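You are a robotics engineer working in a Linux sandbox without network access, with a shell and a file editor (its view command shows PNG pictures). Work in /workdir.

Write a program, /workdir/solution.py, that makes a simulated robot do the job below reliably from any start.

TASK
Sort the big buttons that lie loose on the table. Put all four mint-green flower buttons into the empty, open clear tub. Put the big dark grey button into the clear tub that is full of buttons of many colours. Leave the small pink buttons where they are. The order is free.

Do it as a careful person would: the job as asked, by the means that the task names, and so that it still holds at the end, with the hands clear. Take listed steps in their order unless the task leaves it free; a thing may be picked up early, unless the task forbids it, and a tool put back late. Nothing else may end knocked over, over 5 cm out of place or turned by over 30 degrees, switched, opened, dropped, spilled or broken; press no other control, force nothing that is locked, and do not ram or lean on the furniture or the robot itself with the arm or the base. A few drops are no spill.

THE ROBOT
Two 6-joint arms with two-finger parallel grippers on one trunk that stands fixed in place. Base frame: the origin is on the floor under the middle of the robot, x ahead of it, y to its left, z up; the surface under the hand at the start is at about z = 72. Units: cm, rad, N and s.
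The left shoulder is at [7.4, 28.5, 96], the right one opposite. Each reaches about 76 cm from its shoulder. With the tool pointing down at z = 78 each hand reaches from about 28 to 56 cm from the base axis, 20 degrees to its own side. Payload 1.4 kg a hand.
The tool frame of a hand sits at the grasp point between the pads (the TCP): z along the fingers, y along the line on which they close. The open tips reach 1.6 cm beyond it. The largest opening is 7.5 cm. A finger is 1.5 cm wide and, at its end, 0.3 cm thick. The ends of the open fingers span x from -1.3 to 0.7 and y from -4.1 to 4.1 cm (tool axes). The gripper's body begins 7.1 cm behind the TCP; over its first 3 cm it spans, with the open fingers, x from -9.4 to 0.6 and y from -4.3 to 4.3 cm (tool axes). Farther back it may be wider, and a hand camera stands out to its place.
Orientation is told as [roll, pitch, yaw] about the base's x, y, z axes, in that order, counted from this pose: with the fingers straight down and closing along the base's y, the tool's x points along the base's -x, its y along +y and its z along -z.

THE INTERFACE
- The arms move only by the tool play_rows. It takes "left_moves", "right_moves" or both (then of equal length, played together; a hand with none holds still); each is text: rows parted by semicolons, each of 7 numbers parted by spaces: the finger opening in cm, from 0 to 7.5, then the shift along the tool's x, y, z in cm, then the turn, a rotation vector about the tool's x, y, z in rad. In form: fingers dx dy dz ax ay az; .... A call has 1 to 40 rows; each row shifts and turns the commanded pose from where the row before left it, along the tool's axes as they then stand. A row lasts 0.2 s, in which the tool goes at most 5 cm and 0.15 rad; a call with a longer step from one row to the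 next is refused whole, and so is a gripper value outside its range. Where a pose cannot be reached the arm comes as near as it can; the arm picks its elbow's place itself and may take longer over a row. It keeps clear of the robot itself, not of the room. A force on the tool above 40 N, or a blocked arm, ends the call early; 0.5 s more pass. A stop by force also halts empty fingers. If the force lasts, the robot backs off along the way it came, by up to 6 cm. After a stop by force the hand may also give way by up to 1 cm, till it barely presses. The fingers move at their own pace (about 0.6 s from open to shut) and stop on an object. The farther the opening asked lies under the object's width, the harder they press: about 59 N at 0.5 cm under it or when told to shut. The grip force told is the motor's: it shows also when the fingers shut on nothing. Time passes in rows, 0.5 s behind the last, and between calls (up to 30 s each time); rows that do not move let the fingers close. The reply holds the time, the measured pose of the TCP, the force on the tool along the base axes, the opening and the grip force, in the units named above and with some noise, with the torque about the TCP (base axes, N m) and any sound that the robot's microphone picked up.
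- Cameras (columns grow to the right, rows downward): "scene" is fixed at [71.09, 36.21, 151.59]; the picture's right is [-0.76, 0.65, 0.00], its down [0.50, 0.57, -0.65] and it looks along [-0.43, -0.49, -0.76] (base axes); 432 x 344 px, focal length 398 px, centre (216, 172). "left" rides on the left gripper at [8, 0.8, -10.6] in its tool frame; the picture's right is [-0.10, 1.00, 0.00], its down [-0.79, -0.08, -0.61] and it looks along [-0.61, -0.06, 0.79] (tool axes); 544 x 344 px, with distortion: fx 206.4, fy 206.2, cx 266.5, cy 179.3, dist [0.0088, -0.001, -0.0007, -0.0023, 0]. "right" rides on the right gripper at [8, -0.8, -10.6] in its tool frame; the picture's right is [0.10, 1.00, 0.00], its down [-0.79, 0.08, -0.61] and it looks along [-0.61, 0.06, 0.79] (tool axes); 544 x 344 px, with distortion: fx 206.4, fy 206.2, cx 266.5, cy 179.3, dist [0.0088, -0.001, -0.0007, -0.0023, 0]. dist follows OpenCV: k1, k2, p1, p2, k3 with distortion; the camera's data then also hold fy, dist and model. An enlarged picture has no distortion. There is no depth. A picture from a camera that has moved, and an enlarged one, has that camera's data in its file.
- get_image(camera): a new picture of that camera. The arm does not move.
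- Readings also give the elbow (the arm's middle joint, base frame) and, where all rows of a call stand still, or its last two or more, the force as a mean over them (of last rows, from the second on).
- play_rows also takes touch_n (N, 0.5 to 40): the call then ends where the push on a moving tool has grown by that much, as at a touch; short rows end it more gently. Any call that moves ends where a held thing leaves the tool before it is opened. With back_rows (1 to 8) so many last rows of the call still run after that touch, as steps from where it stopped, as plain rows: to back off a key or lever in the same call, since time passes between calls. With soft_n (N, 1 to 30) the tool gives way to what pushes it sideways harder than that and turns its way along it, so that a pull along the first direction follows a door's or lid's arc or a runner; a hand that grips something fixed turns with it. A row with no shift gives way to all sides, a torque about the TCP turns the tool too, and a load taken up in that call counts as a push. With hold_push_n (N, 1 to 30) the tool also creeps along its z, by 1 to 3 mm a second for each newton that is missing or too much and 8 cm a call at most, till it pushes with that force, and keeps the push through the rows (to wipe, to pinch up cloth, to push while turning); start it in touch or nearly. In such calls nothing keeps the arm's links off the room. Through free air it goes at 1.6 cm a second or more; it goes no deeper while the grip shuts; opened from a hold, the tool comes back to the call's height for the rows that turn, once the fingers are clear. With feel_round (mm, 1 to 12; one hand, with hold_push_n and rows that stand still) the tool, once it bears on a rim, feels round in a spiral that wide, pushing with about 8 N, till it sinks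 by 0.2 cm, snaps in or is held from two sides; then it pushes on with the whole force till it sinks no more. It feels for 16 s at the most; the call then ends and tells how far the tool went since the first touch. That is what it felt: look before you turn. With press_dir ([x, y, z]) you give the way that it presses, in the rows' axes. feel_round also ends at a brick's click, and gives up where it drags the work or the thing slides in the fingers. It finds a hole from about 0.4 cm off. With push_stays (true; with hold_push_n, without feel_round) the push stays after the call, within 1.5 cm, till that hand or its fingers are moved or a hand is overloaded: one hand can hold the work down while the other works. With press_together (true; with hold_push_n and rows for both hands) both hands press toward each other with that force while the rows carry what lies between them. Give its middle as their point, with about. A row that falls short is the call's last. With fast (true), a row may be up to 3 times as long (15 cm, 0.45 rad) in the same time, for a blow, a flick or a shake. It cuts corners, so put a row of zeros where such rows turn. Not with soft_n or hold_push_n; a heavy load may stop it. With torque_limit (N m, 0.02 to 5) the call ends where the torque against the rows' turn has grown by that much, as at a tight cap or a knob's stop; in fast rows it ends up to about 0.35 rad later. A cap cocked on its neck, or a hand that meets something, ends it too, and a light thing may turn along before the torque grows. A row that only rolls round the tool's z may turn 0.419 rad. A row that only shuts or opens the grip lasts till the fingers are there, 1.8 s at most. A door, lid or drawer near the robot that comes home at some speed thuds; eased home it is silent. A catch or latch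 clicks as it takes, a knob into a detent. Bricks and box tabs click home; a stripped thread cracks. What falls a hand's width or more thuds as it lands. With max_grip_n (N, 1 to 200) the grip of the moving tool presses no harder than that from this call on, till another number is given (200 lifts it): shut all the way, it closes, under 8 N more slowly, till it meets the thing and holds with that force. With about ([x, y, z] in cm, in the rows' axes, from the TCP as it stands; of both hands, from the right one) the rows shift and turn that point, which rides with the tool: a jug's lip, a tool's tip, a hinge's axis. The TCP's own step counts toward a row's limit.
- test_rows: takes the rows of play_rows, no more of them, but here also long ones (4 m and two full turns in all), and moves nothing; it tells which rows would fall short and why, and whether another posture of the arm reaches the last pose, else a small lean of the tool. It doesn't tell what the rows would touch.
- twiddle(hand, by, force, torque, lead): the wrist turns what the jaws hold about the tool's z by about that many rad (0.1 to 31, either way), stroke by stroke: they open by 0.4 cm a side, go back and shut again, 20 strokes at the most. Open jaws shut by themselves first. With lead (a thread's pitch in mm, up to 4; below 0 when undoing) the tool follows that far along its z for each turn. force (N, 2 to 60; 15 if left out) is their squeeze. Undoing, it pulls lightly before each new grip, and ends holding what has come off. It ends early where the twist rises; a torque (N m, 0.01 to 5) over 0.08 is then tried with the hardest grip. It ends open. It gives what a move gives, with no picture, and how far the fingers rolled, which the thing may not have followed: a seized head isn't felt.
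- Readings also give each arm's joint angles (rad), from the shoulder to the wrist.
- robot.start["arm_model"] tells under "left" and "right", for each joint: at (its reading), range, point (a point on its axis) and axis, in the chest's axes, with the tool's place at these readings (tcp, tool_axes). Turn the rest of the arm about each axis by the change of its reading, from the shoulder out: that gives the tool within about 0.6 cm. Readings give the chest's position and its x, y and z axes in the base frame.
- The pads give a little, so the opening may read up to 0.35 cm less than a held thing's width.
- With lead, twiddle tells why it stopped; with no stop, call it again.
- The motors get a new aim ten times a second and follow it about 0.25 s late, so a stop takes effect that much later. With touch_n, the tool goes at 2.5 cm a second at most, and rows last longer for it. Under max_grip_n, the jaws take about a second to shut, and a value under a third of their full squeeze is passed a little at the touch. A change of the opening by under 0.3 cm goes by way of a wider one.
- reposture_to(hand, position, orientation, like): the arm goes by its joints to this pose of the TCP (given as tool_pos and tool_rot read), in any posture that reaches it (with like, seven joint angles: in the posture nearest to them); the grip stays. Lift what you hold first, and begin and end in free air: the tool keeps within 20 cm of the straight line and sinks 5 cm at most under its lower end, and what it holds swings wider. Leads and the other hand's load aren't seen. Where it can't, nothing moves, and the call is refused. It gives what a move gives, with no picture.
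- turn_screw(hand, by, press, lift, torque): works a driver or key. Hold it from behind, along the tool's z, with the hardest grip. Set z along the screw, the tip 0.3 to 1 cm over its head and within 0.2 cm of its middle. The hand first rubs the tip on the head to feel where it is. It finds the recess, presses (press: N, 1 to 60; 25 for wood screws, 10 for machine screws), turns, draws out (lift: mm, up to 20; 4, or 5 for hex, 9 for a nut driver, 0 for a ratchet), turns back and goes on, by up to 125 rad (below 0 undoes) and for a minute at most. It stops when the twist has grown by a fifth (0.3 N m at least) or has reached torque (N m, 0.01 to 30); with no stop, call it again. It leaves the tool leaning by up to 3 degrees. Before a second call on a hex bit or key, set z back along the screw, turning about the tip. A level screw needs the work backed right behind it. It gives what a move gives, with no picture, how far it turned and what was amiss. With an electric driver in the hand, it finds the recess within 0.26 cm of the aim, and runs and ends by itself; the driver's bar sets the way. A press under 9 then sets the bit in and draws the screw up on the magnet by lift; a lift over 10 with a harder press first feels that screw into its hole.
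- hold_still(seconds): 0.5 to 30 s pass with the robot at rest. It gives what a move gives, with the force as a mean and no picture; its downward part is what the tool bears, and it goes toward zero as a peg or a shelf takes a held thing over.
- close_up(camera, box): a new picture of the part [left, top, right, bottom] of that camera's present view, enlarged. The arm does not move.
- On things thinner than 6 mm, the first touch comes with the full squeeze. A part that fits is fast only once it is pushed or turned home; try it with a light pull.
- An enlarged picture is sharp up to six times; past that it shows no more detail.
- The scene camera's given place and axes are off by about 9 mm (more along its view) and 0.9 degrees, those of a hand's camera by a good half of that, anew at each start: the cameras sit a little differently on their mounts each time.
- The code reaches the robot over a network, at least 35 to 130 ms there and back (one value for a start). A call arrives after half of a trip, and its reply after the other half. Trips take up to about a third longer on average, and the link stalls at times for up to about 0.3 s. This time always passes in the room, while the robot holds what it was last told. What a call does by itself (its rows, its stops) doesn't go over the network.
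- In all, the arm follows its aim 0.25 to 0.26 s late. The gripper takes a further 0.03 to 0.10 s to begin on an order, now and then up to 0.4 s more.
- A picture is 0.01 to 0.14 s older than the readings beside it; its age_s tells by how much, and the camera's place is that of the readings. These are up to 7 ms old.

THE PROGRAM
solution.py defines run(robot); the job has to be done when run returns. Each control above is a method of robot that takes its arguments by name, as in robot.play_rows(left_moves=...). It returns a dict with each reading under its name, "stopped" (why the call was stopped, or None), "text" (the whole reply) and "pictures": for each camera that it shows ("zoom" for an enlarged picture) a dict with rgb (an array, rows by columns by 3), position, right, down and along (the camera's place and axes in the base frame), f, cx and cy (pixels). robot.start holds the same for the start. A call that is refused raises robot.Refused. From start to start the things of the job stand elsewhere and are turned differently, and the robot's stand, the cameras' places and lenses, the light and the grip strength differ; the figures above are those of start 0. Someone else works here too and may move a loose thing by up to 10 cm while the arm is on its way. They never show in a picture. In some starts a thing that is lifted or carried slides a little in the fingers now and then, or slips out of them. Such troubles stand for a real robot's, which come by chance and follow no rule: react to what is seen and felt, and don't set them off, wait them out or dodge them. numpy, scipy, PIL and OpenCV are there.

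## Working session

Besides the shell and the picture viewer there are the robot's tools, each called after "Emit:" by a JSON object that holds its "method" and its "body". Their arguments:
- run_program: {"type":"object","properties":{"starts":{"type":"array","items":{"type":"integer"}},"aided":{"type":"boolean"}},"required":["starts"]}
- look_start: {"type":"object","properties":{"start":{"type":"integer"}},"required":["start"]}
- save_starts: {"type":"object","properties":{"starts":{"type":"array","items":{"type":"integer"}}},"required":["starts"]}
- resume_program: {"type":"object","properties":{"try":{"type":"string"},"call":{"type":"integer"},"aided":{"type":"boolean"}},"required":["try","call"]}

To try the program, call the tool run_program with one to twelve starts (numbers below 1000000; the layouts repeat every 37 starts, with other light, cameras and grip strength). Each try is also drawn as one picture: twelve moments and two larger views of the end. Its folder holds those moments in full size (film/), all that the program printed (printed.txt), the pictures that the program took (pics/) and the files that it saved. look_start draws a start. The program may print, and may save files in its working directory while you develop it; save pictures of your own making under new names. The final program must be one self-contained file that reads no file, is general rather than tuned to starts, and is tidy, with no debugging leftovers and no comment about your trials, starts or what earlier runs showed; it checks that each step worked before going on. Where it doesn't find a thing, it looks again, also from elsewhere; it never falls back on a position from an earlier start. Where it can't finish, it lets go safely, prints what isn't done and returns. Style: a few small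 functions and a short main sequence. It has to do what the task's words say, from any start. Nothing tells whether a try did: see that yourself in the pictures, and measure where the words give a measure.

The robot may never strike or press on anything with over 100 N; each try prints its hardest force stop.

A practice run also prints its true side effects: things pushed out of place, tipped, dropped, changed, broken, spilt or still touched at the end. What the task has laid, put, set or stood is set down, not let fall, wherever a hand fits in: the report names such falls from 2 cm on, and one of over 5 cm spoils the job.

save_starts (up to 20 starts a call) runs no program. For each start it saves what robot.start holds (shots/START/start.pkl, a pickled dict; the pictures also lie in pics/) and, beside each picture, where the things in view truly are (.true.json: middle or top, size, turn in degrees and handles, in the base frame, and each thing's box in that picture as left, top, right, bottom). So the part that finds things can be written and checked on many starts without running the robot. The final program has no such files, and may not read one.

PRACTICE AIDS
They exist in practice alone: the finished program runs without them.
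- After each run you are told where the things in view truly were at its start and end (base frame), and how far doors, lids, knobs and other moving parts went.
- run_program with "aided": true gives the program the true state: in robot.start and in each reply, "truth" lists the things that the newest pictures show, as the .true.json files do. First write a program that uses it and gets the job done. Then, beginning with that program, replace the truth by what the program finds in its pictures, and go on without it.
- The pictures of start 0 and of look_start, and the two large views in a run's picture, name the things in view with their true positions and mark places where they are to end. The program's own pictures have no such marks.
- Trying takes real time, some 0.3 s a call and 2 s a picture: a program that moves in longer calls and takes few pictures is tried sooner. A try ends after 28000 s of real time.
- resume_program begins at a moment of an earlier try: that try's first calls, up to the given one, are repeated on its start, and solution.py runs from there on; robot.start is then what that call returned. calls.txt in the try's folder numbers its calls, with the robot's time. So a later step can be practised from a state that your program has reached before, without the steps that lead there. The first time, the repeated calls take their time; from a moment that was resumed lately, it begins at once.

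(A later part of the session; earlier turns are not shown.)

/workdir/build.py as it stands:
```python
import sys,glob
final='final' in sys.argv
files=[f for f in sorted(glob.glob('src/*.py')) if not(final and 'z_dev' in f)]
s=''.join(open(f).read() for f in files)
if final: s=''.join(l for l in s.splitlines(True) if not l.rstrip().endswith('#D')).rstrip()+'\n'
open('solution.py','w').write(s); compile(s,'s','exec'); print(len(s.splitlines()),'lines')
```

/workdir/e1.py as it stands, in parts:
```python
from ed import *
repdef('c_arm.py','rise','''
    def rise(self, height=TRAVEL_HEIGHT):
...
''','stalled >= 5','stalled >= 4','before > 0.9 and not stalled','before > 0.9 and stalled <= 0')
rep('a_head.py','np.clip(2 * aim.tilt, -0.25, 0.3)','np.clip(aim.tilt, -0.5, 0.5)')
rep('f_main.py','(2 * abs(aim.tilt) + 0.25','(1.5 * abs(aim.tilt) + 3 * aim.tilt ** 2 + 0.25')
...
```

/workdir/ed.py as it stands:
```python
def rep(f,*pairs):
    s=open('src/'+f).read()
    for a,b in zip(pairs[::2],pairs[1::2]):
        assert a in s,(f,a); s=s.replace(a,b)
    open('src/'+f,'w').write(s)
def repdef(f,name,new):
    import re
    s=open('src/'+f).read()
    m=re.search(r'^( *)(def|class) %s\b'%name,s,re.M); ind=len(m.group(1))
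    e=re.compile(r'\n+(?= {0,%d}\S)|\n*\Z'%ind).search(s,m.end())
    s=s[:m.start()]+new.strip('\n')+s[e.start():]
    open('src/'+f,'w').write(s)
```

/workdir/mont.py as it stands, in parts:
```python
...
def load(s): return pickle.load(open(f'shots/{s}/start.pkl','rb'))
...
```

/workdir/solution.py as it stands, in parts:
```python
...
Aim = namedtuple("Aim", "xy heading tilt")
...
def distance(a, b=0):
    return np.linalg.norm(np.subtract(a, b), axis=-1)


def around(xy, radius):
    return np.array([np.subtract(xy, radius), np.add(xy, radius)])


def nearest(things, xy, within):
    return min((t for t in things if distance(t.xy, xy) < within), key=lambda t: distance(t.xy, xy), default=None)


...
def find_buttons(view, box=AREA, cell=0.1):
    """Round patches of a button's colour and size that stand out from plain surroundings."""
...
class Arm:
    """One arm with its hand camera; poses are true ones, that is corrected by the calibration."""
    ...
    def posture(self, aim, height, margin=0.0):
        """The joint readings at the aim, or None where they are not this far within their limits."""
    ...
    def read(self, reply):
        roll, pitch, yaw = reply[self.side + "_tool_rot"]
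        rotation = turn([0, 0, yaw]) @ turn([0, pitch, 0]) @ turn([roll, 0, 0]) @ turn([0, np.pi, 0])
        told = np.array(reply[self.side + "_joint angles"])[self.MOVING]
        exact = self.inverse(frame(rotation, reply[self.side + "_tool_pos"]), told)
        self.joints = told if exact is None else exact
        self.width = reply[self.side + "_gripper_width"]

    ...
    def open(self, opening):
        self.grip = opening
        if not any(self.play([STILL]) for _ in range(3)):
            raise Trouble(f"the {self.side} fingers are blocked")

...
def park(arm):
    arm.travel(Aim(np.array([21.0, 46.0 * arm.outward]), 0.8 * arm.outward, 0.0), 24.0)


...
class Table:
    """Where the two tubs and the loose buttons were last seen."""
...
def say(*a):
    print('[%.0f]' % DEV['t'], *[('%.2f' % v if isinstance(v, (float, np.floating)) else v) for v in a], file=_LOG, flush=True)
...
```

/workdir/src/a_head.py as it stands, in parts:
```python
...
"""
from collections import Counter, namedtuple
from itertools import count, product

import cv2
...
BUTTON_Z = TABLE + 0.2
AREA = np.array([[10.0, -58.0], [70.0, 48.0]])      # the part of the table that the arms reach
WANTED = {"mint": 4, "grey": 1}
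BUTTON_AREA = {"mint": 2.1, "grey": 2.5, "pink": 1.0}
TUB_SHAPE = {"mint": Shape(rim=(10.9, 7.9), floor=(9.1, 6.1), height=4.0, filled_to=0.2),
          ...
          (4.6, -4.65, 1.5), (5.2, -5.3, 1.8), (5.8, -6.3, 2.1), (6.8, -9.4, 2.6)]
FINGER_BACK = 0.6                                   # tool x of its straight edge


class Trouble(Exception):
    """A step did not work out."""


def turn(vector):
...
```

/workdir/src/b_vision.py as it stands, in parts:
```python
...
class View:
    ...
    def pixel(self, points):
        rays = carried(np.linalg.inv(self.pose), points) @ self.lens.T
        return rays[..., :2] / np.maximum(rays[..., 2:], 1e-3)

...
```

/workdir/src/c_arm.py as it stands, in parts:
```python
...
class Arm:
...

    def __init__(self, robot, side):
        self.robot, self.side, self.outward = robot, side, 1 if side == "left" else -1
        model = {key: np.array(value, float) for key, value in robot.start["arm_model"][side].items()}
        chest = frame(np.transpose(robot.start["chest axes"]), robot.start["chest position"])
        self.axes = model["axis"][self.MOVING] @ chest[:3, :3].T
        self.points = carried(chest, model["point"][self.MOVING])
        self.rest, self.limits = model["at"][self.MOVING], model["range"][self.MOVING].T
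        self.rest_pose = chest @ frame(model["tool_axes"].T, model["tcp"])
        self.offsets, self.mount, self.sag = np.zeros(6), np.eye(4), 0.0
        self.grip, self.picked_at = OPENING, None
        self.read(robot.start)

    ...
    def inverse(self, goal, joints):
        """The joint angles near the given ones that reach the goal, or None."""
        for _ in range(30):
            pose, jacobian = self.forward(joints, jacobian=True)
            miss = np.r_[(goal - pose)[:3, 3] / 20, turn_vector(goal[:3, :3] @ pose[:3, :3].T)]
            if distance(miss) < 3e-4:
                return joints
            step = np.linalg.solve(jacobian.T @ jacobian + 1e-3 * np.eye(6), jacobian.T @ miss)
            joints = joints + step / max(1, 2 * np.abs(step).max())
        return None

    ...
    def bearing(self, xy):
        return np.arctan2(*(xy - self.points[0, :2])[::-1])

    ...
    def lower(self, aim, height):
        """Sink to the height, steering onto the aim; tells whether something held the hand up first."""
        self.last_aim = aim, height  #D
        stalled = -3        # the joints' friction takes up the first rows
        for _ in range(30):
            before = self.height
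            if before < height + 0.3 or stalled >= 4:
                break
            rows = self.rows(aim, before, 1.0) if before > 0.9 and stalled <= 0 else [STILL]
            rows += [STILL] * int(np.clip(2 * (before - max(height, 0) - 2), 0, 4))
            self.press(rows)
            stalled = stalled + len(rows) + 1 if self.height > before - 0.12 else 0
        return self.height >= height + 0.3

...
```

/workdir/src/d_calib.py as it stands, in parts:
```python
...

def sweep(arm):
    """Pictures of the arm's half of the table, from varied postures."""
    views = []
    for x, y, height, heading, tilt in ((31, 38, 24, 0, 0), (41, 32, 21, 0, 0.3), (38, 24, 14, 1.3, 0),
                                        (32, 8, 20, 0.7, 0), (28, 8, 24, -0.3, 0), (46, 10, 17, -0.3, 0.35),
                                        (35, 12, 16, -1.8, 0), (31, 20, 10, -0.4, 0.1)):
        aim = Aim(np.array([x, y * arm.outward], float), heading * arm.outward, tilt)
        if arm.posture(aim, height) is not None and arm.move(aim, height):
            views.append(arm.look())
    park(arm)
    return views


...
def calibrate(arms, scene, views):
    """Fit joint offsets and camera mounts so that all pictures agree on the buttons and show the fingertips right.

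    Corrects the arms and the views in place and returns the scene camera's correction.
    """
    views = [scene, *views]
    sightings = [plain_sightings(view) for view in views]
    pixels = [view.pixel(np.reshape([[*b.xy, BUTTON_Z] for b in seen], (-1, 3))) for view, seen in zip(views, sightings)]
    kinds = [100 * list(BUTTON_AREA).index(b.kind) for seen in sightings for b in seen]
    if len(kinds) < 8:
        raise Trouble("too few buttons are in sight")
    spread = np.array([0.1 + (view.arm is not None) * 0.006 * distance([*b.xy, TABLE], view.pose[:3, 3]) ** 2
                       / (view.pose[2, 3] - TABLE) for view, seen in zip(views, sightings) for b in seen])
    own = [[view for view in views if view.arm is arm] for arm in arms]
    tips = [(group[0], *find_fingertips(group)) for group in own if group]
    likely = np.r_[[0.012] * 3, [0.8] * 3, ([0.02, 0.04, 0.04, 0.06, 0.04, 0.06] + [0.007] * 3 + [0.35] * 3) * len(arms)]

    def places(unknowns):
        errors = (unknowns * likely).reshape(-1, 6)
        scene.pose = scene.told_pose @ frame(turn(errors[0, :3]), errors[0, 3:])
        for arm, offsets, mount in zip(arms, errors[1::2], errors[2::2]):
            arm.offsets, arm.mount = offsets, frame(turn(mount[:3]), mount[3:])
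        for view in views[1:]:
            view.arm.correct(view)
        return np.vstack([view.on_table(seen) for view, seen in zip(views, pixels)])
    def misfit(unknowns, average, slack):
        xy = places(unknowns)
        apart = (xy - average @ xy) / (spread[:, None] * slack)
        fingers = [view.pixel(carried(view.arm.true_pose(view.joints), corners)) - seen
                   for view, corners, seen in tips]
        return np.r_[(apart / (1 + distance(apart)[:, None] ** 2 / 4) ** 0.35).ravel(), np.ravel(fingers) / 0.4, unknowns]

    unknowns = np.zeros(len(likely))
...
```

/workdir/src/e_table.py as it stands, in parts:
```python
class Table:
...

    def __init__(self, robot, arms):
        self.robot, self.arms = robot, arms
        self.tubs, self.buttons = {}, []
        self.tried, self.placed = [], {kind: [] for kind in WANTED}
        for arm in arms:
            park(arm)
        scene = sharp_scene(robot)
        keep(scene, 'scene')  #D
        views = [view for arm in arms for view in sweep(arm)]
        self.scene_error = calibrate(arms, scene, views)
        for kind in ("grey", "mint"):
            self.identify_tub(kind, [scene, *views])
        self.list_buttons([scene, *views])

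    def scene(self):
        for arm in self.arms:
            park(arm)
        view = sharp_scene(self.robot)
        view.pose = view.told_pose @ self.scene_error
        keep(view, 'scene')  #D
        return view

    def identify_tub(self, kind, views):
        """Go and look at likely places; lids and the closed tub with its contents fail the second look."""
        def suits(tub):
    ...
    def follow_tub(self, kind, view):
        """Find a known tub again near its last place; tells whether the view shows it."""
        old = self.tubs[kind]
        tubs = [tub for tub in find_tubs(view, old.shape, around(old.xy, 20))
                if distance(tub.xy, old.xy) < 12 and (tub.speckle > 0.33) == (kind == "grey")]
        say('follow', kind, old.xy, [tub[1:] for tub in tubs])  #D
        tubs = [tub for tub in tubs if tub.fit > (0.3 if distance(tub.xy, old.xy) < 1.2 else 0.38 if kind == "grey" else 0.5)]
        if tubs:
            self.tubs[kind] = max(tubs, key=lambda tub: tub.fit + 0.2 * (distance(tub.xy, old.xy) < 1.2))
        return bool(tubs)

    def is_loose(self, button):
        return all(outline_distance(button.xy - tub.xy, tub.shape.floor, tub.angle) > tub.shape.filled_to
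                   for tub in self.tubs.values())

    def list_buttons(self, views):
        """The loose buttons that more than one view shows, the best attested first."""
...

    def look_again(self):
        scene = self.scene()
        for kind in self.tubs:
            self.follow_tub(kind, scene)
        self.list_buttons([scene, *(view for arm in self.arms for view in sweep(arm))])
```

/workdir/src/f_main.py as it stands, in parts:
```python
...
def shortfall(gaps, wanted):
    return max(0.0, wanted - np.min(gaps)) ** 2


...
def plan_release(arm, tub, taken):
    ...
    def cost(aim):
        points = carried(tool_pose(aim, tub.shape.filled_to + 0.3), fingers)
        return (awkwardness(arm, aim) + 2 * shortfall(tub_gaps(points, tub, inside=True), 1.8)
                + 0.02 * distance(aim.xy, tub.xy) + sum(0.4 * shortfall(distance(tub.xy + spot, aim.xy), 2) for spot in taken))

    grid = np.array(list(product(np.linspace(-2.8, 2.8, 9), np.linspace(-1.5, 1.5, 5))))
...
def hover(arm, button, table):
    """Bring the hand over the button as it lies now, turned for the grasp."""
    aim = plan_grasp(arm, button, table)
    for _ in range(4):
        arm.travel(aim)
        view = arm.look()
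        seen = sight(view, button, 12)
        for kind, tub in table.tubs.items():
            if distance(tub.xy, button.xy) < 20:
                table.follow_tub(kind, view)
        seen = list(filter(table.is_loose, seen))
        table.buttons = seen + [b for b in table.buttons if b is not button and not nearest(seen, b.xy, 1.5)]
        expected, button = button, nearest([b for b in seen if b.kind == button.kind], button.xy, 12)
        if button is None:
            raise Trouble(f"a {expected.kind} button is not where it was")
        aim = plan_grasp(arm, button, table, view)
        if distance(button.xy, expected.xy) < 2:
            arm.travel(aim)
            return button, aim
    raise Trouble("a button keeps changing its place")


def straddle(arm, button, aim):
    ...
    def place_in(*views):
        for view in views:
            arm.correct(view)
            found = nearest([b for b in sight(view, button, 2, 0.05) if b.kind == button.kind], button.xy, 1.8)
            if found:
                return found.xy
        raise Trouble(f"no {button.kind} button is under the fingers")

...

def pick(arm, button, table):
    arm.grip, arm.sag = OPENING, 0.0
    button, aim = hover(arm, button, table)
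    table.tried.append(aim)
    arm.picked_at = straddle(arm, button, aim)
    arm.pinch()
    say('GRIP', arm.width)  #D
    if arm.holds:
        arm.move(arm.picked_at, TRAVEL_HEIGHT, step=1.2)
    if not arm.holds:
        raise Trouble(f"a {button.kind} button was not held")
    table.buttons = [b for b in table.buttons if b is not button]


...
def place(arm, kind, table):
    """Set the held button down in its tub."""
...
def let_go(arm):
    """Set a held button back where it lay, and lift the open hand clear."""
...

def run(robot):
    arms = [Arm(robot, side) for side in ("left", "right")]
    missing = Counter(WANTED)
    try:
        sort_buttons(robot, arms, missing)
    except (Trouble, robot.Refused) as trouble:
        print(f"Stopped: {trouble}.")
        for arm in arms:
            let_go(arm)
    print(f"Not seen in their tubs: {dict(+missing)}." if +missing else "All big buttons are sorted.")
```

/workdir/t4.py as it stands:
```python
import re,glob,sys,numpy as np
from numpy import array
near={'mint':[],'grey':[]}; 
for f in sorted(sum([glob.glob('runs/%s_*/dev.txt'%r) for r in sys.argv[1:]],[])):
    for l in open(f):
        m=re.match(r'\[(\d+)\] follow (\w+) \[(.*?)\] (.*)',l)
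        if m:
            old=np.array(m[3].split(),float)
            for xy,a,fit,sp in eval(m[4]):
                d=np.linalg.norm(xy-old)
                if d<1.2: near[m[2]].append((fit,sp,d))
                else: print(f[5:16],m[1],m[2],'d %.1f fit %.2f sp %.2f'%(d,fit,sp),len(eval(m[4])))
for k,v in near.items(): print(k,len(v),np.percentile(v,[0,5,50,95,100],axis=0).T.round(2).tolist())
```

View /workdir/runs/014_start42/film.png

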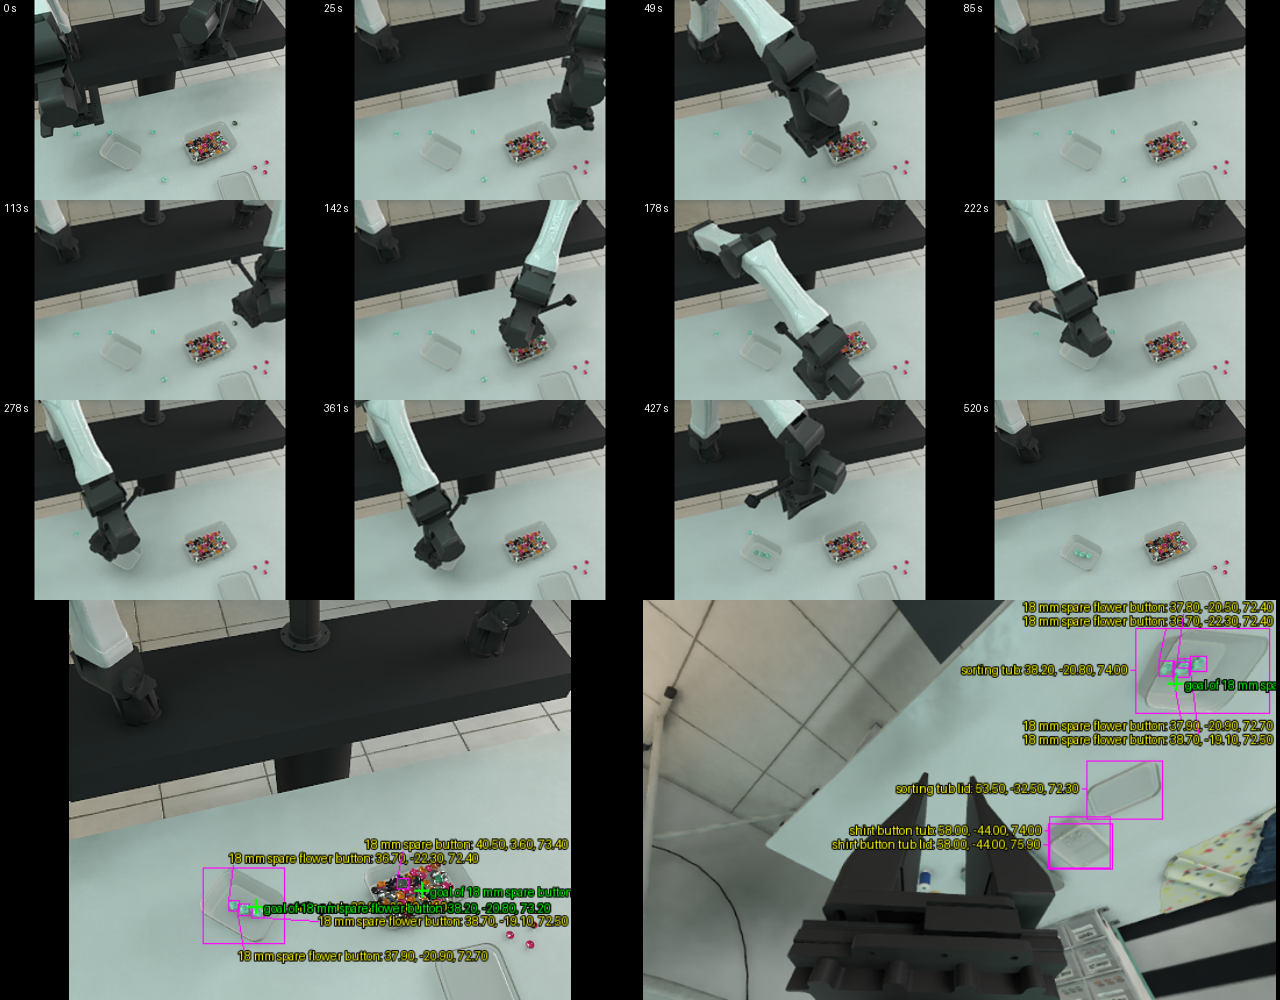

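```bash
cd /workdir && cat ed.py && cp -r src src_014 && python3 - <<'E'
import pickle,numpy as np,types,os
src=open('solution.py').read().split('import pickle, time as _time')[0]
exec(src)
st=pickle.load(open('shots/0/start.pkl','rb'))
r=types.SimpleNamespace(start=st)
a=Arm(r,'right')
for tilt in (0,0.15,0.3,0.45,0.6):
    ok=[d for d in np.arange(10,80,0.5) if all(a.posture(Aim(a.points[0,:2]+d*np.array([.8,.6]),np.arctan2(.6,.8),tilt),h,0.14) is not None for h in (0,7))]
    print(tilt,min(ok),max(ok))
import json,glob
for s in range(26):
    T={}
    for f in glob.glob(f'shots/{s}/pics/*.true.json'):
        d=json.load(open(f))
        L=d if isinstance(d,list) else d.get('things',d)
        for t in L:
            if 'spare' in t['name'] or t['name'] in('sorting tub',) or ('tub' in t['name'] and 'lid' not in t['name'] and 'shirt' not in t['name']):
                p=[v for k,v in t.items() if isinstance(v,list) and len(v)==3][0]
                T[(t['name'],round(p[0]),round(p[1]))]=p
    sh={'l':np.array([7.4,28.5]),'r':np.array([7.4,-28.5])}
    print(s,' '.join('%s:%.0f/%.0f'%('M' if 'flower' in k[0] else 'G' if '18 mm' in k[0] else 'TM' if 'sorting' in k[0] else 'TG' if 'tub' in k[0] else 'p',distance(p[:2],sh['l']),distance(p[:2],sh['r'])) for k,p in sorted(T.items()) if '18 mm' in k[0] or 'tub' in k[0]))
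E
```

```text
def rep(f,*pairs):
    s=open('src/'+f).read()
    for a,b in zip(pairs[::2],pairs[1::2]):
        assert a in s,(f,a); s=s.replace(a,b)
    open('src/'+f,'w').write(s)
def repdef(f,name,new):
    import re
    s=open('src/'+f).read()
    m=re.search(r'^( *)(def|class) %s\b'%name,s,re.M); ind=len(m.group(1))
    e=re.compile(r'\n+(?= {0,%d}\S)|\n*\Z'%ind).search(s,m.end())
    s=s[:m.start()]+new.strip('\n')+s[e.start():]
    open('src/'+f,'w').write(s)
0 10.0 47.5
0.15 13.5 51.5
0.3 17.0 55.0
0.45 21.0 59.0
0.6 24.5 63.0
0 G:26/62 M:68/20 M:61/24 M:48/41 M:56/38 TG:38/45 TM:69/47
1 G:36/70 M:41/25 M:48/22 M:53/21 M:54/34 TG:29/55 TM:62/19
2 G:28/62 M:37/30 M:68/22 M:53/31 M:60/40 TG:31/41 TM:55/20
3 G:24/50 M:40/27 M:76/27 M:42/33 M:61/41 TG:44/46 TM:62/25
4 G:19/55 M:32/34 M:48/34 M:68/31 M:51/50 TG:37/48 TM:48/24
5 G:31/54 M:65/20 M:56/23 M:46/31 M:57/45 TG:42/48 TM:58/32
6 G:26/64 M:32/43 M:43/38 M:79/44 M:61/46 TG:51/51 TM:66/38
7 G:46/70 M:78/34 M:45/41 M:47/44 M:60/47 TG:38/49 TM:64/37
8 G:17/53 M:36/36 M:43/30 M:47/31 M:50/34 TG:29/59 TM:58/18
9 G:53/68 M:53/25 M:78/32 M:56/35 M:59/43 TG:36/49 TM:66/28
10 G:31/62 M:46/44 M:53/42 M:49/50 M:72/41 TG:39/53 TM:62/51
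11 G:32/55 M:38/41 M:64/32 M:48/39 M:61/48 TG:45/53 TM:57/36
12 G:29/50 M:66/20 M:57/20 M:44/28 M:65/51 TG:38/42 TM:60/37
13 G:33/59 M:81/36 M:54/36 M:44/42 M:56/45 TG:34/43 TM:59/26
14 G:43/63 M:46/20 M:35/40 M:48/42 M:74/39 TG:30/57 TM:63/45
15 G:37/65 M:50/28 M:64/30 M:56/53 M:65/55 TG:41/50 TM:59/39
16 G:43/71 M:42/32 M:66/25 M:48/35 M:58/33 TG:33/43 TM:62/47
17 G:30/65 M:36/31 M:71/21 M:49/28 M:44/37 TG:30/37 TM:58/35
18 G:31/53 M:44/32 M:33/47 M:44/41 M:65/47 TG:42/61 TM:55/32
19 G:21/60 M:36/29 M:32/35 M:43/29 M:72/30 TG:35/49 TM:61/41
20 G:24/57 M:73/36 M:47/45 M:61/44 M:54/49 TG:32/49 TM:50/22
21 G:26/56 M:31/33 M:55/25 M:46/35 M:54/51 TG:31/49 TM:53/17
22 G:43/63 M:57/19 M:51/44 M:47/48 M:60/53 TG:30/45 TM:46/33
23 G:31/69 M:60/13 M:28/35 M:36/31 M:42/40 TG:33/47 TM:56/37
24 G:20/56 M:57/20 M:49/32 M:47/38 M:45/48 TG:32/47 TM:54/43
25 G:25/63 M:53/22 M:66/27 M:42/40 M:56/54 TG:38/49 TM:56/38
```

```bash
cd /workdir && python3 - <<'E'
from ed import *
rep('a_head.py',
'from collections import Counter, namedtuple\n','from collections import Counter, namedtuple\nfrom contextlib import contextmanager, suppress\n',
'WANTED = {"mint": 4, "grey": 1}\n','WANTED = {"grey": 1, "mint": 4}\nROUNDS = 9\n')
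rep('c_arm.py',
'if before < height + 0.3 or stalled >= 4:','if before < height + 0.3 or stalled >= (8 if before > 0.9 else 4):',
'for _ in range(30):\n            before = self.height','for _ in range(36):\n            before = self.height')
rep('d_calib.py',
'def sweep(arm):','def sweep(arm, shift):',
'aim = Aim(np.array([x, y * arm.outward], float), heading * arm.outward, tilt)','aim = Aim(shift + [x, y * arm.outward], heading * arm.outward, tilt)',
'''    pixels = [view.pixel(np.reshape([[*b.xy, BUTTON_Z] for b in seen], (-1, 3))) for view, seen in zip(views, sightings)]
''','''    pixels = [view.pixel(np.reshape([[*b.xy, BUTTON_Z] for b in seen], (-1, 3)))
              for view, seen in zip(views, sightings)]
''',
'''    likely = np.r_[[0.012] * 3, [0.8] * 3, ([0.02, 0.04, 0.04, 0.06, 0.04, 0.06] + [0.007] * 3 + [0.35] * 3) * len(arms)]
''','''    likely = np.array(SCENE_CAMERA_ERROR + (JOINT_ERROR + HAND_CAMERA_ERROR) * len(arms))
''',
'''        return np.r_[(apart / (1 + distance(apart)[:, None] ** 2 / 4) ** 0.35).ravel(), np.ravel(fingers) / 0.4, unknowns]
''','''        apart /= (1 + distance(apart)[:, None] ** 2 / 4) ** 0.35       # outliers count less
        return np.r_[apart.ravel(), np.ravel(fingers) / 0.4, unknowns]
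''')
rep('a_head.py','''FINGER_BACK = 0.6                                   # tool x of its straight edge
''','''FINGER_BACK = 0.6                                   # tool x of its straight edge

# Likely errors of the joint readings, and of the cameras' told turn and place.
JOINT_ERROR = [0.02, 0.04, 0.04, 0.06, 0.04, 0.06]
HAND_CAMERA_ERROR = [0.007] * 3 + [0.35] * 3
SCENE_CAMERA_ERROR = [0.012] * 3 + [0.8] * 3
''')
repdef('e_table.py','__init__','''
    def __init__(self, robot, arms):
        self.robot, self.arms = robot, arms
        self.tubs, self.buttons = {}, []
        self.tried, self.placed = [], {kind: [] for kind in WANTED}
        self.scene_error = np.eye(4)

    @property
    def missing(self):
        return +Counter({kind: WANTED[kind] - len(spots) for kind, spots in self.placed.items()})

    def survey(self, shift):
        """Look over the whole table with all cameras, the hands' viewpoints shifted by this much."""
        scene = self.scene()
        views = [view for arm in self.arms for view in sweep(arm, shift)]
        if len(self.tubs) < len(WANTED):
            self.scene_error = calibrate(self.arms, scene, views)
        for kind in WANTED:
            if kind in self.tubs:
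                self.follow_tub(kind, scene)
            else:
                self.identify_tub(kind, [scene, *views])
        self.list_buttons([scene, *views])
''')
repdef('e_table.py','look_again','''
    def jobs(self, arm):
        """The buttons still to be sorted that this arm reaches better than the other, along with their tub."""
        def reach(arm, button):
            return max(distance(button.xy, arm.shoulder), distance(self.tubs[button.kind].xy, arm.shoulder) + 5)

        return [button for kind, number in self.missing.items()
                for button in [b for b in self.buttons if b.kind == kind][:number]
                if arm is min(self.arms, key=lambda arm: reach(arm, button))]
''')
rep('e_table.py',
'''        tubs = [tub for tub in tubs if tub.fit > (0.3 if distance(tub.xy, old.xy) < 1.2 else 0.38 if kind == "grey" else 0.5)]
''','''        fit_if_moved = 0.38 if kind == "grey" else 0.5
        tubs = [tub for tub in tubs if tub.fit > (0.3 if distance(tub.xy, old.xy) < 1.2 else fit_if_moved)]
''',
'''                + 0.02 * distance(aim.xy, tub.xy) + sum(0.4 * shortfall(distance(tub.xy + spot, aim.xy), 2) for spot in taken))
''' if False else '''    def is_loose''','''    def is_loose''')
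rep('c_arm.py','''        self.rest, self.limits =''','''        self.shoulder = self.points[0, :2]
        self.rest, self.limits =''','np.arctan2(*(xy - self.points[0, :2])[::-1])','np.arctan2(*(xy - self.shoulder)[::-1])')
E
grep -n "0.02 \* distance\|def sight\|def sort_buttons\|-- planning" src/*.py; for d in runs/01[0-4]_*; do echo -n "$d "; grep -E "button (mint|grey)" $d/dev.txt | awk '{print $1}' | uniq -c | tr '\n' ' '; echo; done | awk '{$1="";print}' | tr '\n' ';'; python3 t4.py 014 | tail -20
```

```text
src/f_main.py:1:# ---------------------------------------------------------------- planning
src/f_main.py:61:                + 0.02 * distance(aim.xy, tub.xy) + sum(0.4 * shortfall(distance(tub.xy + spot, aim.xy), 2) for spot in taken))
src/f_main.py:74:def sight(view, button, within, cell=0.1):
src/f_main.py:188:def sort_buttons(robot, arms, missing):
 5 [99]; 5 [108]; 5 [106]; 5 [108] 1 [421]; 5 [104] 1 [406]; 5 [105] 1 [415]; 5 [106]; 5 [100]; 5 [106] 2 [411] 1 [602]; 5 [110]; 5 [105]; 5 [108] 1 [416]; 5 [107] 1 [442] 1 [543]; 5 [104] 1 [438]; 5 [104] 2 [394]; 5 [108]; 5 [107] 1 [412]; 5 [104] 1 [430]; 5 [109] 1 [430] 1 [549] 1 [658] 1 [771] 1 [903] 1 [1010]; 5 [107];; 5 [98]; 5 [100]; 5 [96] 1 [478]; 5 [98] 3 [438] 1 [658] 1 [785] 1 [918] 1 [1047] 1 [1180]; 5 [97]; 5 [102] 2 [443] 1 [633]; 5 [97] 1 [430]; 5 [102] 1 [461]; 5 [100]; 5 [106] 1 [459]; 5 [101] 1 [436]; 5 [99]; 5 [100] 1 [451]; 5 [101];014_start25 194 grey d 5.8 fit 0.30 sp 0.33 2
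014_start25 340 mint d 7.2 fit 0.29 sp 0.02 2
014_start46 224 mint d 8.2 fit 0.26 sp 0.03 2
014_start46 346 mint d 8.3 fit 0.25 sp 0.03 2
014_start58 343 mint d 9.7 fit 0.27 sp 0.04 2
014_start58 380 mint d 11.1 fit 0.25 sp 0.23 2
mint 62 [[0.33, 0.44, 0.6, 0.76, 0.86], [0.01, 0.04, 0.15, 0.24, 0.25], [0.0, 0.0, 0.28, 0.45, 0.63]]
grey 25 [[0.28, 0.35, 0.5, 0.66, 0.69], [0.34, 0.43, 0.56, 0.64, 0.65], [0.0, 0.0, 0.28, 0.96, 1.0]]
```

```bash
cd /workdir && python3 - <<'E'
from ed import *
rep('f_main.py',
'''                + 0.02 * distance(aim.xy, tub.xy) + sum(0.4 * shortfall(distance(tub.xy + spot, aim.xy), 2) for spot in taken))
''','''                + 0.02 * distance(aim.xy, tub.xy)
                + sum(0.4 * shortfall(distance(tub.xy + spot, aim.xy), 2) for spot in taken))
''',
'''def sight(view, button, within, cell=0.1):
    seen = find_buttons(view, around(button.xy, within + 4), cell)
    say('sight', button.xy, [(b.kind, b.xy - button.xy, round(b.area, 2)) for b in seen if distance(b.xy, button.xy) < within])  #D
    return seen


''','',
'''        seen = sight(view, button, 12)
''','',
'''        seen = list(filter(table.is_loose, seen))
''','''        seen = list(filter(table.is_loose, find_buttons(view, around(button.xy, 16))))
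        say('sight', button.xy, [(b.kind, b.xy - button.xy, round(b.area, 2)) for b in seen])  #D
''',
'''            found = nearest([b for b in sight(view, button, 2, 0.05) if b.kind == button.kind], button.xy, 1.8)
''','''            seen = find_buttons(view, around(button.xy, 6), cell=0.05)
            say('sight', button.xy, [(b.kind, b.xy - button.xy, round(b.area, 2)) for b in seen])  #D
            found = nearest([b for b in seen if b.kind == button.kind], button.xy, 1.8)
''',
'''def pick(arm, button, table):
''','''def pick(arm, button, table):
    """Pinch the button by its edge and lift it."""
''')
repdef('f_main.py','sort_buttons','''
@contextmanager
def attempt(robot, arms):
    """Carry on after a step that fails, with these hands empty and clear of the table."""
    try:
        yield
    except (Trouble, robot.Refused) as trouble:
        print(f"A step failed: {trouble}.")
        say('TROUBLE', trouble)  #D
        for arm in arms:
            with suppress(Trouble, robot.Refused):
                let_go(arm)
''')
repdef('f_main.py','run','''
def run(robot):
    arms = [Arm(robot, side) for side in ("left", "right")]
    table = Table(robot, arms)
    for number in range(ROUNDS):
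        with attempt(robot, arms):
            table.survey(shift=3 * np.sin([2 * number, 4 * number]))
            for arm in arms:
                for button in table.jobs(arm):
                    with attempt(robot, [arm]):
                        pick(arm, button, table)
                        place(arm, button.kind, table)
                park(arm)
        if not table.missing:
            print("All big buttons are in their tubs.")
            return
    print(f"Not done. Buttons not set down in their tubs: {dict(table.missing)}.")
''')
s=open('src/f_main.py').read().rstrip('\n')+'\n\n\n'; open('src/f_main.py','w').write(s)
E
python3 build.py final && python3 -m pyflakes solution.py; awk 'length>120{print FILENAME": "FNR}' solution.py; sed -n '/-- surveying/,$p' solution.py
```

```text
808 lines
# ---------------------------------------------------------------- surveying

def park(arm):
    arm.travel(Aim(np.array([21.0, 46.0 * arm.outward]), 0.8 * arm.outward, 0.0), 24.0)


def sweep(arm, shift):
    """Pictures of the arm's half of the table, from varied postures."""
    views = []
    for x, y, height, heading, tilt in ((31, 38, 24, 0, 0), (41, 32, 21, 0, 0.3), (38, 24, 14, 1.3, 0),
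                                        (32, 8, 20, 0.7, 0), (28, 8, 24, -0.3, 0), (46, 10, 17, -0.3, 0.35),
                                        (35, 12, 16, -1.8, 0), (31, 20, 10, -0.4, 0.1)):
        aim = Aim(shift + [x, y * arm.outward], heading * arm.outward, tilt)
        if arm.posture(aim, height) is not None and arm.move(aim, height):
            views.append(arm.look())
    park(arm)
    return views


def plain_sightings(view):
    """The buttons that the view shows at not too flat an angle."""
    height = view.pose[2, 3] - TABLE
    return [b for b in find_buttons(view) if distance(b.xy, view.pose[:2, 3]) < 1.9 * height]


def calibrate(arms, scene, views):
    """Fit joint offsets and camera mounts so that all pictures agree on the buttons and show the fingertips right.

    Corrects the arms and the views in place and returns the scene camera's correction.
    """
    views = [scene, *views]
    sightings = [plain_sightings(view) for view in views]
    pixels = [view.pixel(np.reshape([[*b.xy, BUTTON_Z] for b in seen], (-1, 3)))
              for view, seen in zip(views, sightings)]
    kinds = [100 * list(BUTTON_AREA).index(b.kind) for seen in sightings for b in seen]
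    if len(kinds) < 8:
        raise Trouble("too few buttons are in sight")
    spread = np.array([0.1 + (view.arm is not None) * 0.006 * distance([*b.xy, TABLE], view.pose[:3, 3]) ** 2
                       / (view.pose[2, 3] - TABLE) for view, seen in zip(views, sightings) for b in seen])
    own = [[view for view in views if view.arm is arm] for arm in arms]
    tips = [(group[0], *find_fingertips(group)) for group in own if group]
    likely = np.array(SCENE_CAMERA_ERROR + (JOINT_ERROR + HAND_CAMERA_ERROR) * len(arms))

    def places(unknowns):
        errors = (unknowns * likely).reshape(-1, 6)
        scene.pose = scene.told_pose @ frame(turn(errors[0, :3]), errors[0, 3:])
        for arm, offsets, mount in zip(arms, errors[1::2], errors[2::2]):
            arm.offsets, arm.mount = offsets, frame(turn(mount[:3]), mount[3:])
        for view in views[1:]:
            view.arm.correct(view)
        return np.vstack([view.on_table(seen) for view, seen in zip(views, pixels)])

    def misfit(unknowns, average, slack):
        xy = places(unknowns)
        apart = (xy - average @ xy) / (spread[:, None] * slack)
        fingers = [view.pixel(carried(view.arm.true_pose(view.joints), corners)) - seen
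                   for view, corners, seen in tips]
        apart /= (1 + distance(apart)[:, None] ** 2 / 4) ** 0.35       # outliers count less
        return np.r_[apart.ravel(), np.ravel(fingers) / 0.4, unknowns]

    unknowns = np.zeros(len(likely))
    for gap in (7, 5, 3.5, 2.5, 2, 1.5, 1.5):
        groups = fclusterdata(np.c_[places(unknowns), kinds], gap, "distance", method="average")
        weights = (groups[:, None] == groups) / spread ** 2
        unknowns = least_squares(misfit, unknowns, args=(weights / weights.sum(1)[:, None], gap / 1.5), max_nfev=12).x
    places(unknowns)
    return np.linalg.solve(scene.told_pose, scene.pose)


class Table:
    """Where the two tubs and the loose buttons were last seen."""

    def __init__(self, robot, arms):
        self.robot, self.arms = robot, arms
        self.tubs, self.buttons = {}, []
        self.tried, self.placed = [], {kind: [] for kind in WANTED}
        self.scene_error = np.eye(4)

    @property
    def missing(self):
        return +Counter({kind: WANTED[kind] - len(spots) for kind, spots in self.placed.items()})

    def survey(self, shift):
        """Look over the whole table with all cameras, the hands' viewpoints shifted by this much."""
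        scene = self.scene()
        views = [view for arm in self.arms for view in sweep(arm, shift)]
        if len(self.tubs) < len(WANTED):
            self.scene_error = calibrate(self.arms, scene, views)
        for kind in WANTED:
            if kind in self.tubs:
                self.follow_tub(kind, scene)
            else:
                self.identify_tub(kind, [scene, *views])
        self.list_buttons([scene, *views])

    def scene(self):
        for arm in self.arms:
            park(arm)
        view = sharp_scene(self.robot)
        view.pose = view.told_pose @ self.scene_error
        return view

    def identify_tub(self, kind, views):
        """Go and look at likely places; lids and the closed tub with its contents fail the second look."""
        def suits(tub):
            return tub.fit > 0.33 and tub.speckle > 0.35 if kind == "grey" else tub.fit > 0.45 and tub.speckle < 0.12

        checked = []
        for view in views:
            for guess in sorted(filter(suits, find_tubs(view, TUB_SHAPE[kind])), key=lambda tub: -tub.fit)[:3]:
                arm = self.arms[0 if guess.xy[1] > 0 else 1]
                aim = first_possible(arm, [Aim(guess.xy, arm.bearing(guess.xy), tilt) for tilt in (0, 0.3, 0.6)], 12)
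                if aim and not nearest(checked, guess.xy, 1.5):
                    checked.append(guess)
                    arm.travel(aim, 12)
                    tub = nearest(find_tubs(arm.look(), guess.shape, around(guess.xy, 14)), guess.xy, 1.5)
                    park(arm)
                    if tub and suits(tub):
                        self.tubs[kind] = tub
                        return
        raise Trouble(f"the tub for the {kind} buttons was not found")

    def follow_tub(self, kind, view):
        """Find a known tub again near its last place; tells whether the view shows it."""
        old = self.tubs[kind]
        tubs = [tub for tub in find_tubs(view, old.shape, around(old.xy, 20))
                if distance(tub.xy, old.xy) < 12 and (tub.speckle > 0.33) == (kind == "grey")]
        fit_if_moved = 0.38 if kind == "grey" else 0.5
        tubs = [tub for tub in tubs if tub.fit > (0.3 if distance(tub.xy, old.xy) < 1.2 else fit_if_moved)]
        if tubs:
            self.tubs[kind] = max(tubs, key=lambda tub: tub.fit + 0.2 * (distance(tub.xy, old.xy) < 1.2))
        return bool(tubs)

    def is_loose(self, button):
        return all(outline_distance(button.xy - tub.xy, tub.shape.floor, tub.angle) > tub.shape.filled_to
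                   for tub in self.tubs.values())

    def list_buttons(self, views):
        """The loose buttons that more than one view shows, the best attested first."""
        seen = [button for view in views for button in plain_sightings(view) if self.is_loose(button)]
        votes = [sum(b.kind == button.kind and distance(b.xy, button.xy) < 1.0 for b in seen) for button in seen]
        self.buttons = []
        for vote, button in sorted(zip(votes, seen), key=lambda pair: -pair[0]):
            if vote > 1 and not nearest(self.buttons, button.xy, 1.4):
                self.buttons.append(button)

    def jobs(self, arm):
        """The buttons still to be sorted that this arm reaches better than the other, along with their tub."""
        def reach(arm, button):
            return max(distance(button.xy, arm.shoulder), distance(self.tubs[button.kind].xy, arm.shoulder) + 5)

        return [button for kind, number in self.missing.items()
                for button in [b for b in self.buttons if b.kind == kind][:number]
                if arm is min(self.arms, key=lambda arm: reach(arm, button))]


# ---------------------------------------------------------------- planning

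def stances(arm, xy):
    return [Aim(xy, arm.bearing(xy) + swing, tilt)
            for swing in np.linspace(-1.9, 1.9, 21) for tilt in np.linspace(-0.45, 0.6, 8)]


def first_possible(arm, aims, *heights):
    return next((aim for aim in aims if arm.can_go(aim, *heights)), None)


def shortfall(gaps, wanted):
    return max(0.0, wanted - np.min(gaps)) ** 2


def awkwardness(arm, aim):
    """Cost of leaning or swinging the hand, of stretching the arm and of coming near the robot's body."""
    pose = tool_pose(aim, 0)
    hand = carried(pose, [[9, 2, -11], [9, -2, -11], [-9.4, 4.5, -8], [-9.4, -4.5, -8]])
    stretch = distance(carried(pose, [0, 0, -24]), arm.points[1])
    return (1.5 * abs(aim.tilt) + 3 * aim.tilt ** 2 + 0.25 * abs(aim.heading - arm.bearing(aim.xy))
            + 0.3 * shortfall(hand[:, 0], 15.5) + 0.06 * shortfall(45, stretch))


def tub_gaps(points, tub, inside):
    """How far each point keeps from the tub's wall, coming from above."""
    out = outline_distance(points[:, :2] - tub.xy, tub.shape.rim, tub.angle)
    above = points[:, 2] - TABLE - tub.shape.height
    return np.maximum(above, -out - 0.3 + 0.22 * np.minimum(above, 0) if inside else out)


def plan_grasp(arm, button, table, view=None):
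    """The aim that keeps the fingers clearest of tubs, other buttons and clutter, and has not failed before."""
    fingers = np.vstack([finger_points(OPENING), finger_points(2.0)])
    others = [b for b in table.buttons if 1.0 < distance(b.xy, button.xy) < 5]
    failed = [aim for aim in table.tried if distance(aim.xy, button.xy) < 1.0]
    crowded = clutter(view, button.xy, 6, 0.1) if view else np.zeros((120, 120))

    def cost(aim):
        points = carried(tool_pose(aim, 0), fingers)
        tips = points[points[:, 2] < TABLE + 0.8, :2]
        return (awkwardness(arm, aim) + 6 * crowded.T[tuple(np.int32((tips - button.xy + 6) / 0.1).T)].max()
                + sum(abs(aim.heading - old.heading) + 2 * abs(aim.tilt - old.tilt) < 0.5 for old in failed)
                + sum(2 * shortfall(tub_gaps(points, tub, inside=False), 1.6) for tub in table.tubs.values())
                + sum(6 * shortfall(distance(tips, b.xy) - np.sqrt(BUTTON_AREA[b.kind] / np.pi), 1.0) for b in others))

    aim = first_possible(arm, sorted(stances(arm, button.xy), key=cost), TRAVEL_HEIGHT, 0)
    if aim is None:
        raise Trouble(f"a {button.kind} button is out of reach")
    return aim


def plan_release(arm, tub, taken):
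    """The aim that keeps the fingers clearest of the tub's wall and of the taken spots, given from its middle."""
    fingers = finger_points(2.4)

    def cost(aim):
        points = carried(tool_pose(aim, tub.shape.filled_to + 0.3), fingers)
        return (awkwardness(arm, aim) + 2 * shortfall(tub_gaps(points, tub, inside=True), 1.8)
                + 0.02 * distance(aim.xy, tub.xy)
                + sum(0.4 * shortfall(distance(tub.xy + spot, aim.xy), 2) for spot in taken))

    grid = np.array(list(product(np.linspace(-2.8, 2.8, 9), np.linspace(-1.5, 1.5, 5))))
    aims = [aim for spot in grid @ turn([0, 0, -tub.angle])[:2, :2] for aim in stances(arm, tub.xy + spot)]
    aim = first_possible(arm, sorted(aims, key=cost), TRAVEL_HEIGHT, tub.shape.filled_to)
    if aim is None:
        raise Trouble("a tub is out of reach")
    return aim


# ---------------------------------------------------------------- doing

def hover(arm, button, table):
    """Bring the hand over the button as it lies now, turned for the grasp."""
    aim = plan_grasp(arm, button, table)
    for _ in range(4):
        arm.travel(aim)
        view = arm.look()
        for kind, tub in table.tubs.items():
            if distance(tub.xy, button.xy) < 20:
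                table.follow_tub(kind, view)
        seen = list(filter(table.is_loose, find_buttons(view, around(button.xy, 16))))
        table.buttons = seen + [b for b in table.buttons if b is not button and not nearest(seen, b.xy, 1.5)]
        expected, button = button, nearest([b for b in seen if b.kind == button.kind], button.xy, 12)
        if button is None:
            raise Trouble(f"a {expected.kind} button is not where it was")
        aim = plan_grasp(arm, button, table, view)
        if distance(button.xy, expected.xy) < 2:
            arm.travel(aim)
            return button, aim
    raise Trouble("a button keeps changing its place")


def straddle(arm, button, aim):
    """Set the open fingertips on the table on either side of the button."""
    def place_in(*views):
        for view in views:
            arm.correct(view)
            seen = find_buttons(view, around(button.xy, 6), cell=0.05)
            found = nearest([b for b in seen if b.kind == button.kind], button.xy, 1.8)
            if found:
                return found.xy
        raise Trouble(f"no {button.kind} button is under the fingers")

    if arm.lower(aim, 2.0):
        raise Trouble("the fingers met something above the table")
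    from_above = arm.look(close=True)
    aim = aim._replace(xy=place_in(from_above))
    for tolerance in (0.25, 0.3, 0.35, 0.45):
        arm.lower(aim, -1.5)
        arm.sag += arm.height
        xy = place_in(arm.look(close=True), from_above)     # down here the fingers' shadow may hide the button
        drift = (arm.pose - tool_pose(aim, 0))[:2, 3]
        along, across = np.abs((aim.xy + drift - xy) @ turn([0, 0, aim.heading])[:2, :2])
        if along < tolerance and across < 0.5:
            return aim
        arm.rise(2.8)
        aim = aim._replace(xy=xy - 0.6 * drift)
    raise Trouble("the fingers did not come to rest beside the button")


def pick(arm, button, table):
    """Pinch the button by its edge and lift it."""
    arm.grip, arm.sag = OPENING, 0.0
    button, aim = hover(arm, button, table)
    table.tried.append(aim)
    arm.picked_at = straddle(arm, button, aim)
    arm.pinch()
    if arm.holds:
        arm.move(arm.picked_at, TRAVEL_HEIGHT, step=1.2)
    if not arm.holds:
        raise Trouble(f"a {button.kind} button was not held")
    table.buttons = [b for b in table.buttons if b is not button]


def check_tub(arm, kind, table):
    """Look for the tub, with the scene camera if the hand's does not show it; tells how far it has moved."""
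    expected = table.tubs[kind]
    if not table.follow_tub(kind, arm.look()) and not table.follow_tub(kind, table.scene()):
        raise Trouble(f"the tub for the {kind} buttons is not where it was")
    return distance(table.tubs[kind].xy, expected.xy)


def place(arm, kind, table):
    """Set the held button down in its tub."""
    aim = plan_release(arm, table.tubs[kind], table.placed[kind])
    for _ in range(4):
        arm.travel(aim)
        shift = check_tub(arm, kind, table)
        aim = plan_release(arm, table.tubs[kind], table.placed[kind])
        if shift < 2:
            break
    tub = table.tubs[kind]
    arm.travel(aim)
    if arm.lower(aim, tub.shape.filled_to + 0.5):
        arm.shift_up(1.0)       # fingers that open under load would drag the tub
    if arm.height > tub.shape.filled_to + 1.6 or not arm.holds:
        raise Trouble(f"a {kind} button did not get down into its tub")
    arm.open(arm.width + 0.9)
    arm.move(aim, TRAVEL_HEIGHT, step=0.8)
    check_tub(arm, kind, table)
    if table.is_loose(aim):
        raise Trouble(f"a {kind} button was set down beside its tub")
    table.placed[kind].append(aim.xy - tub.xy)


def let_go(arm):
    """Set a held button back where it lay, and lift the open hand clear."""
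    if arm.holds:
        arm.rise()
        arm.move(arm.picked_at, TRAVEL_HEIGHT)
        arm.lower(arm.picked_at, 0.3)
    if arm.grip == 0:
        arm.open(2.5)
    arm.rise()


@contextmanager
def attempt(robot, arms):
    """Carry on after a step that fails, with these hands empty and clear of the table."""
    try:
        yield
    except (Trouble, robot.Refused) as trouble:
        print(f"A step failed: {trouble}.")
        for arm in arms:
            with suppress(Trouble, robot.Refused):
                let_go(arm)


def run(robot):
    arms = [Arm(robot, side) for side in ("left", "right")]
    table = Table(robot, arms)
    for number in range(ROUNDS):
        with attempt(robot, arms):
            table.survey(shift=3 * np.sin([2 * number, 4 * number]))
            for arm in arms:
                for button in table.jobs(arm):
                    with attempt(robot, [arm]):
                        pick(arm, button, table)
                        place(arm, button.kind, table)
                park(arm)
        if not table.missing:
            print("All big buttons are in their tubs.")
            return
    print(f"Not done. Buttons not set down in their tubs: {dict(table.missing)}.")
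python3.13: No module named pyflakes
```

```bash
cd /workdir && python3 build.py
```

```text
863 lines
```

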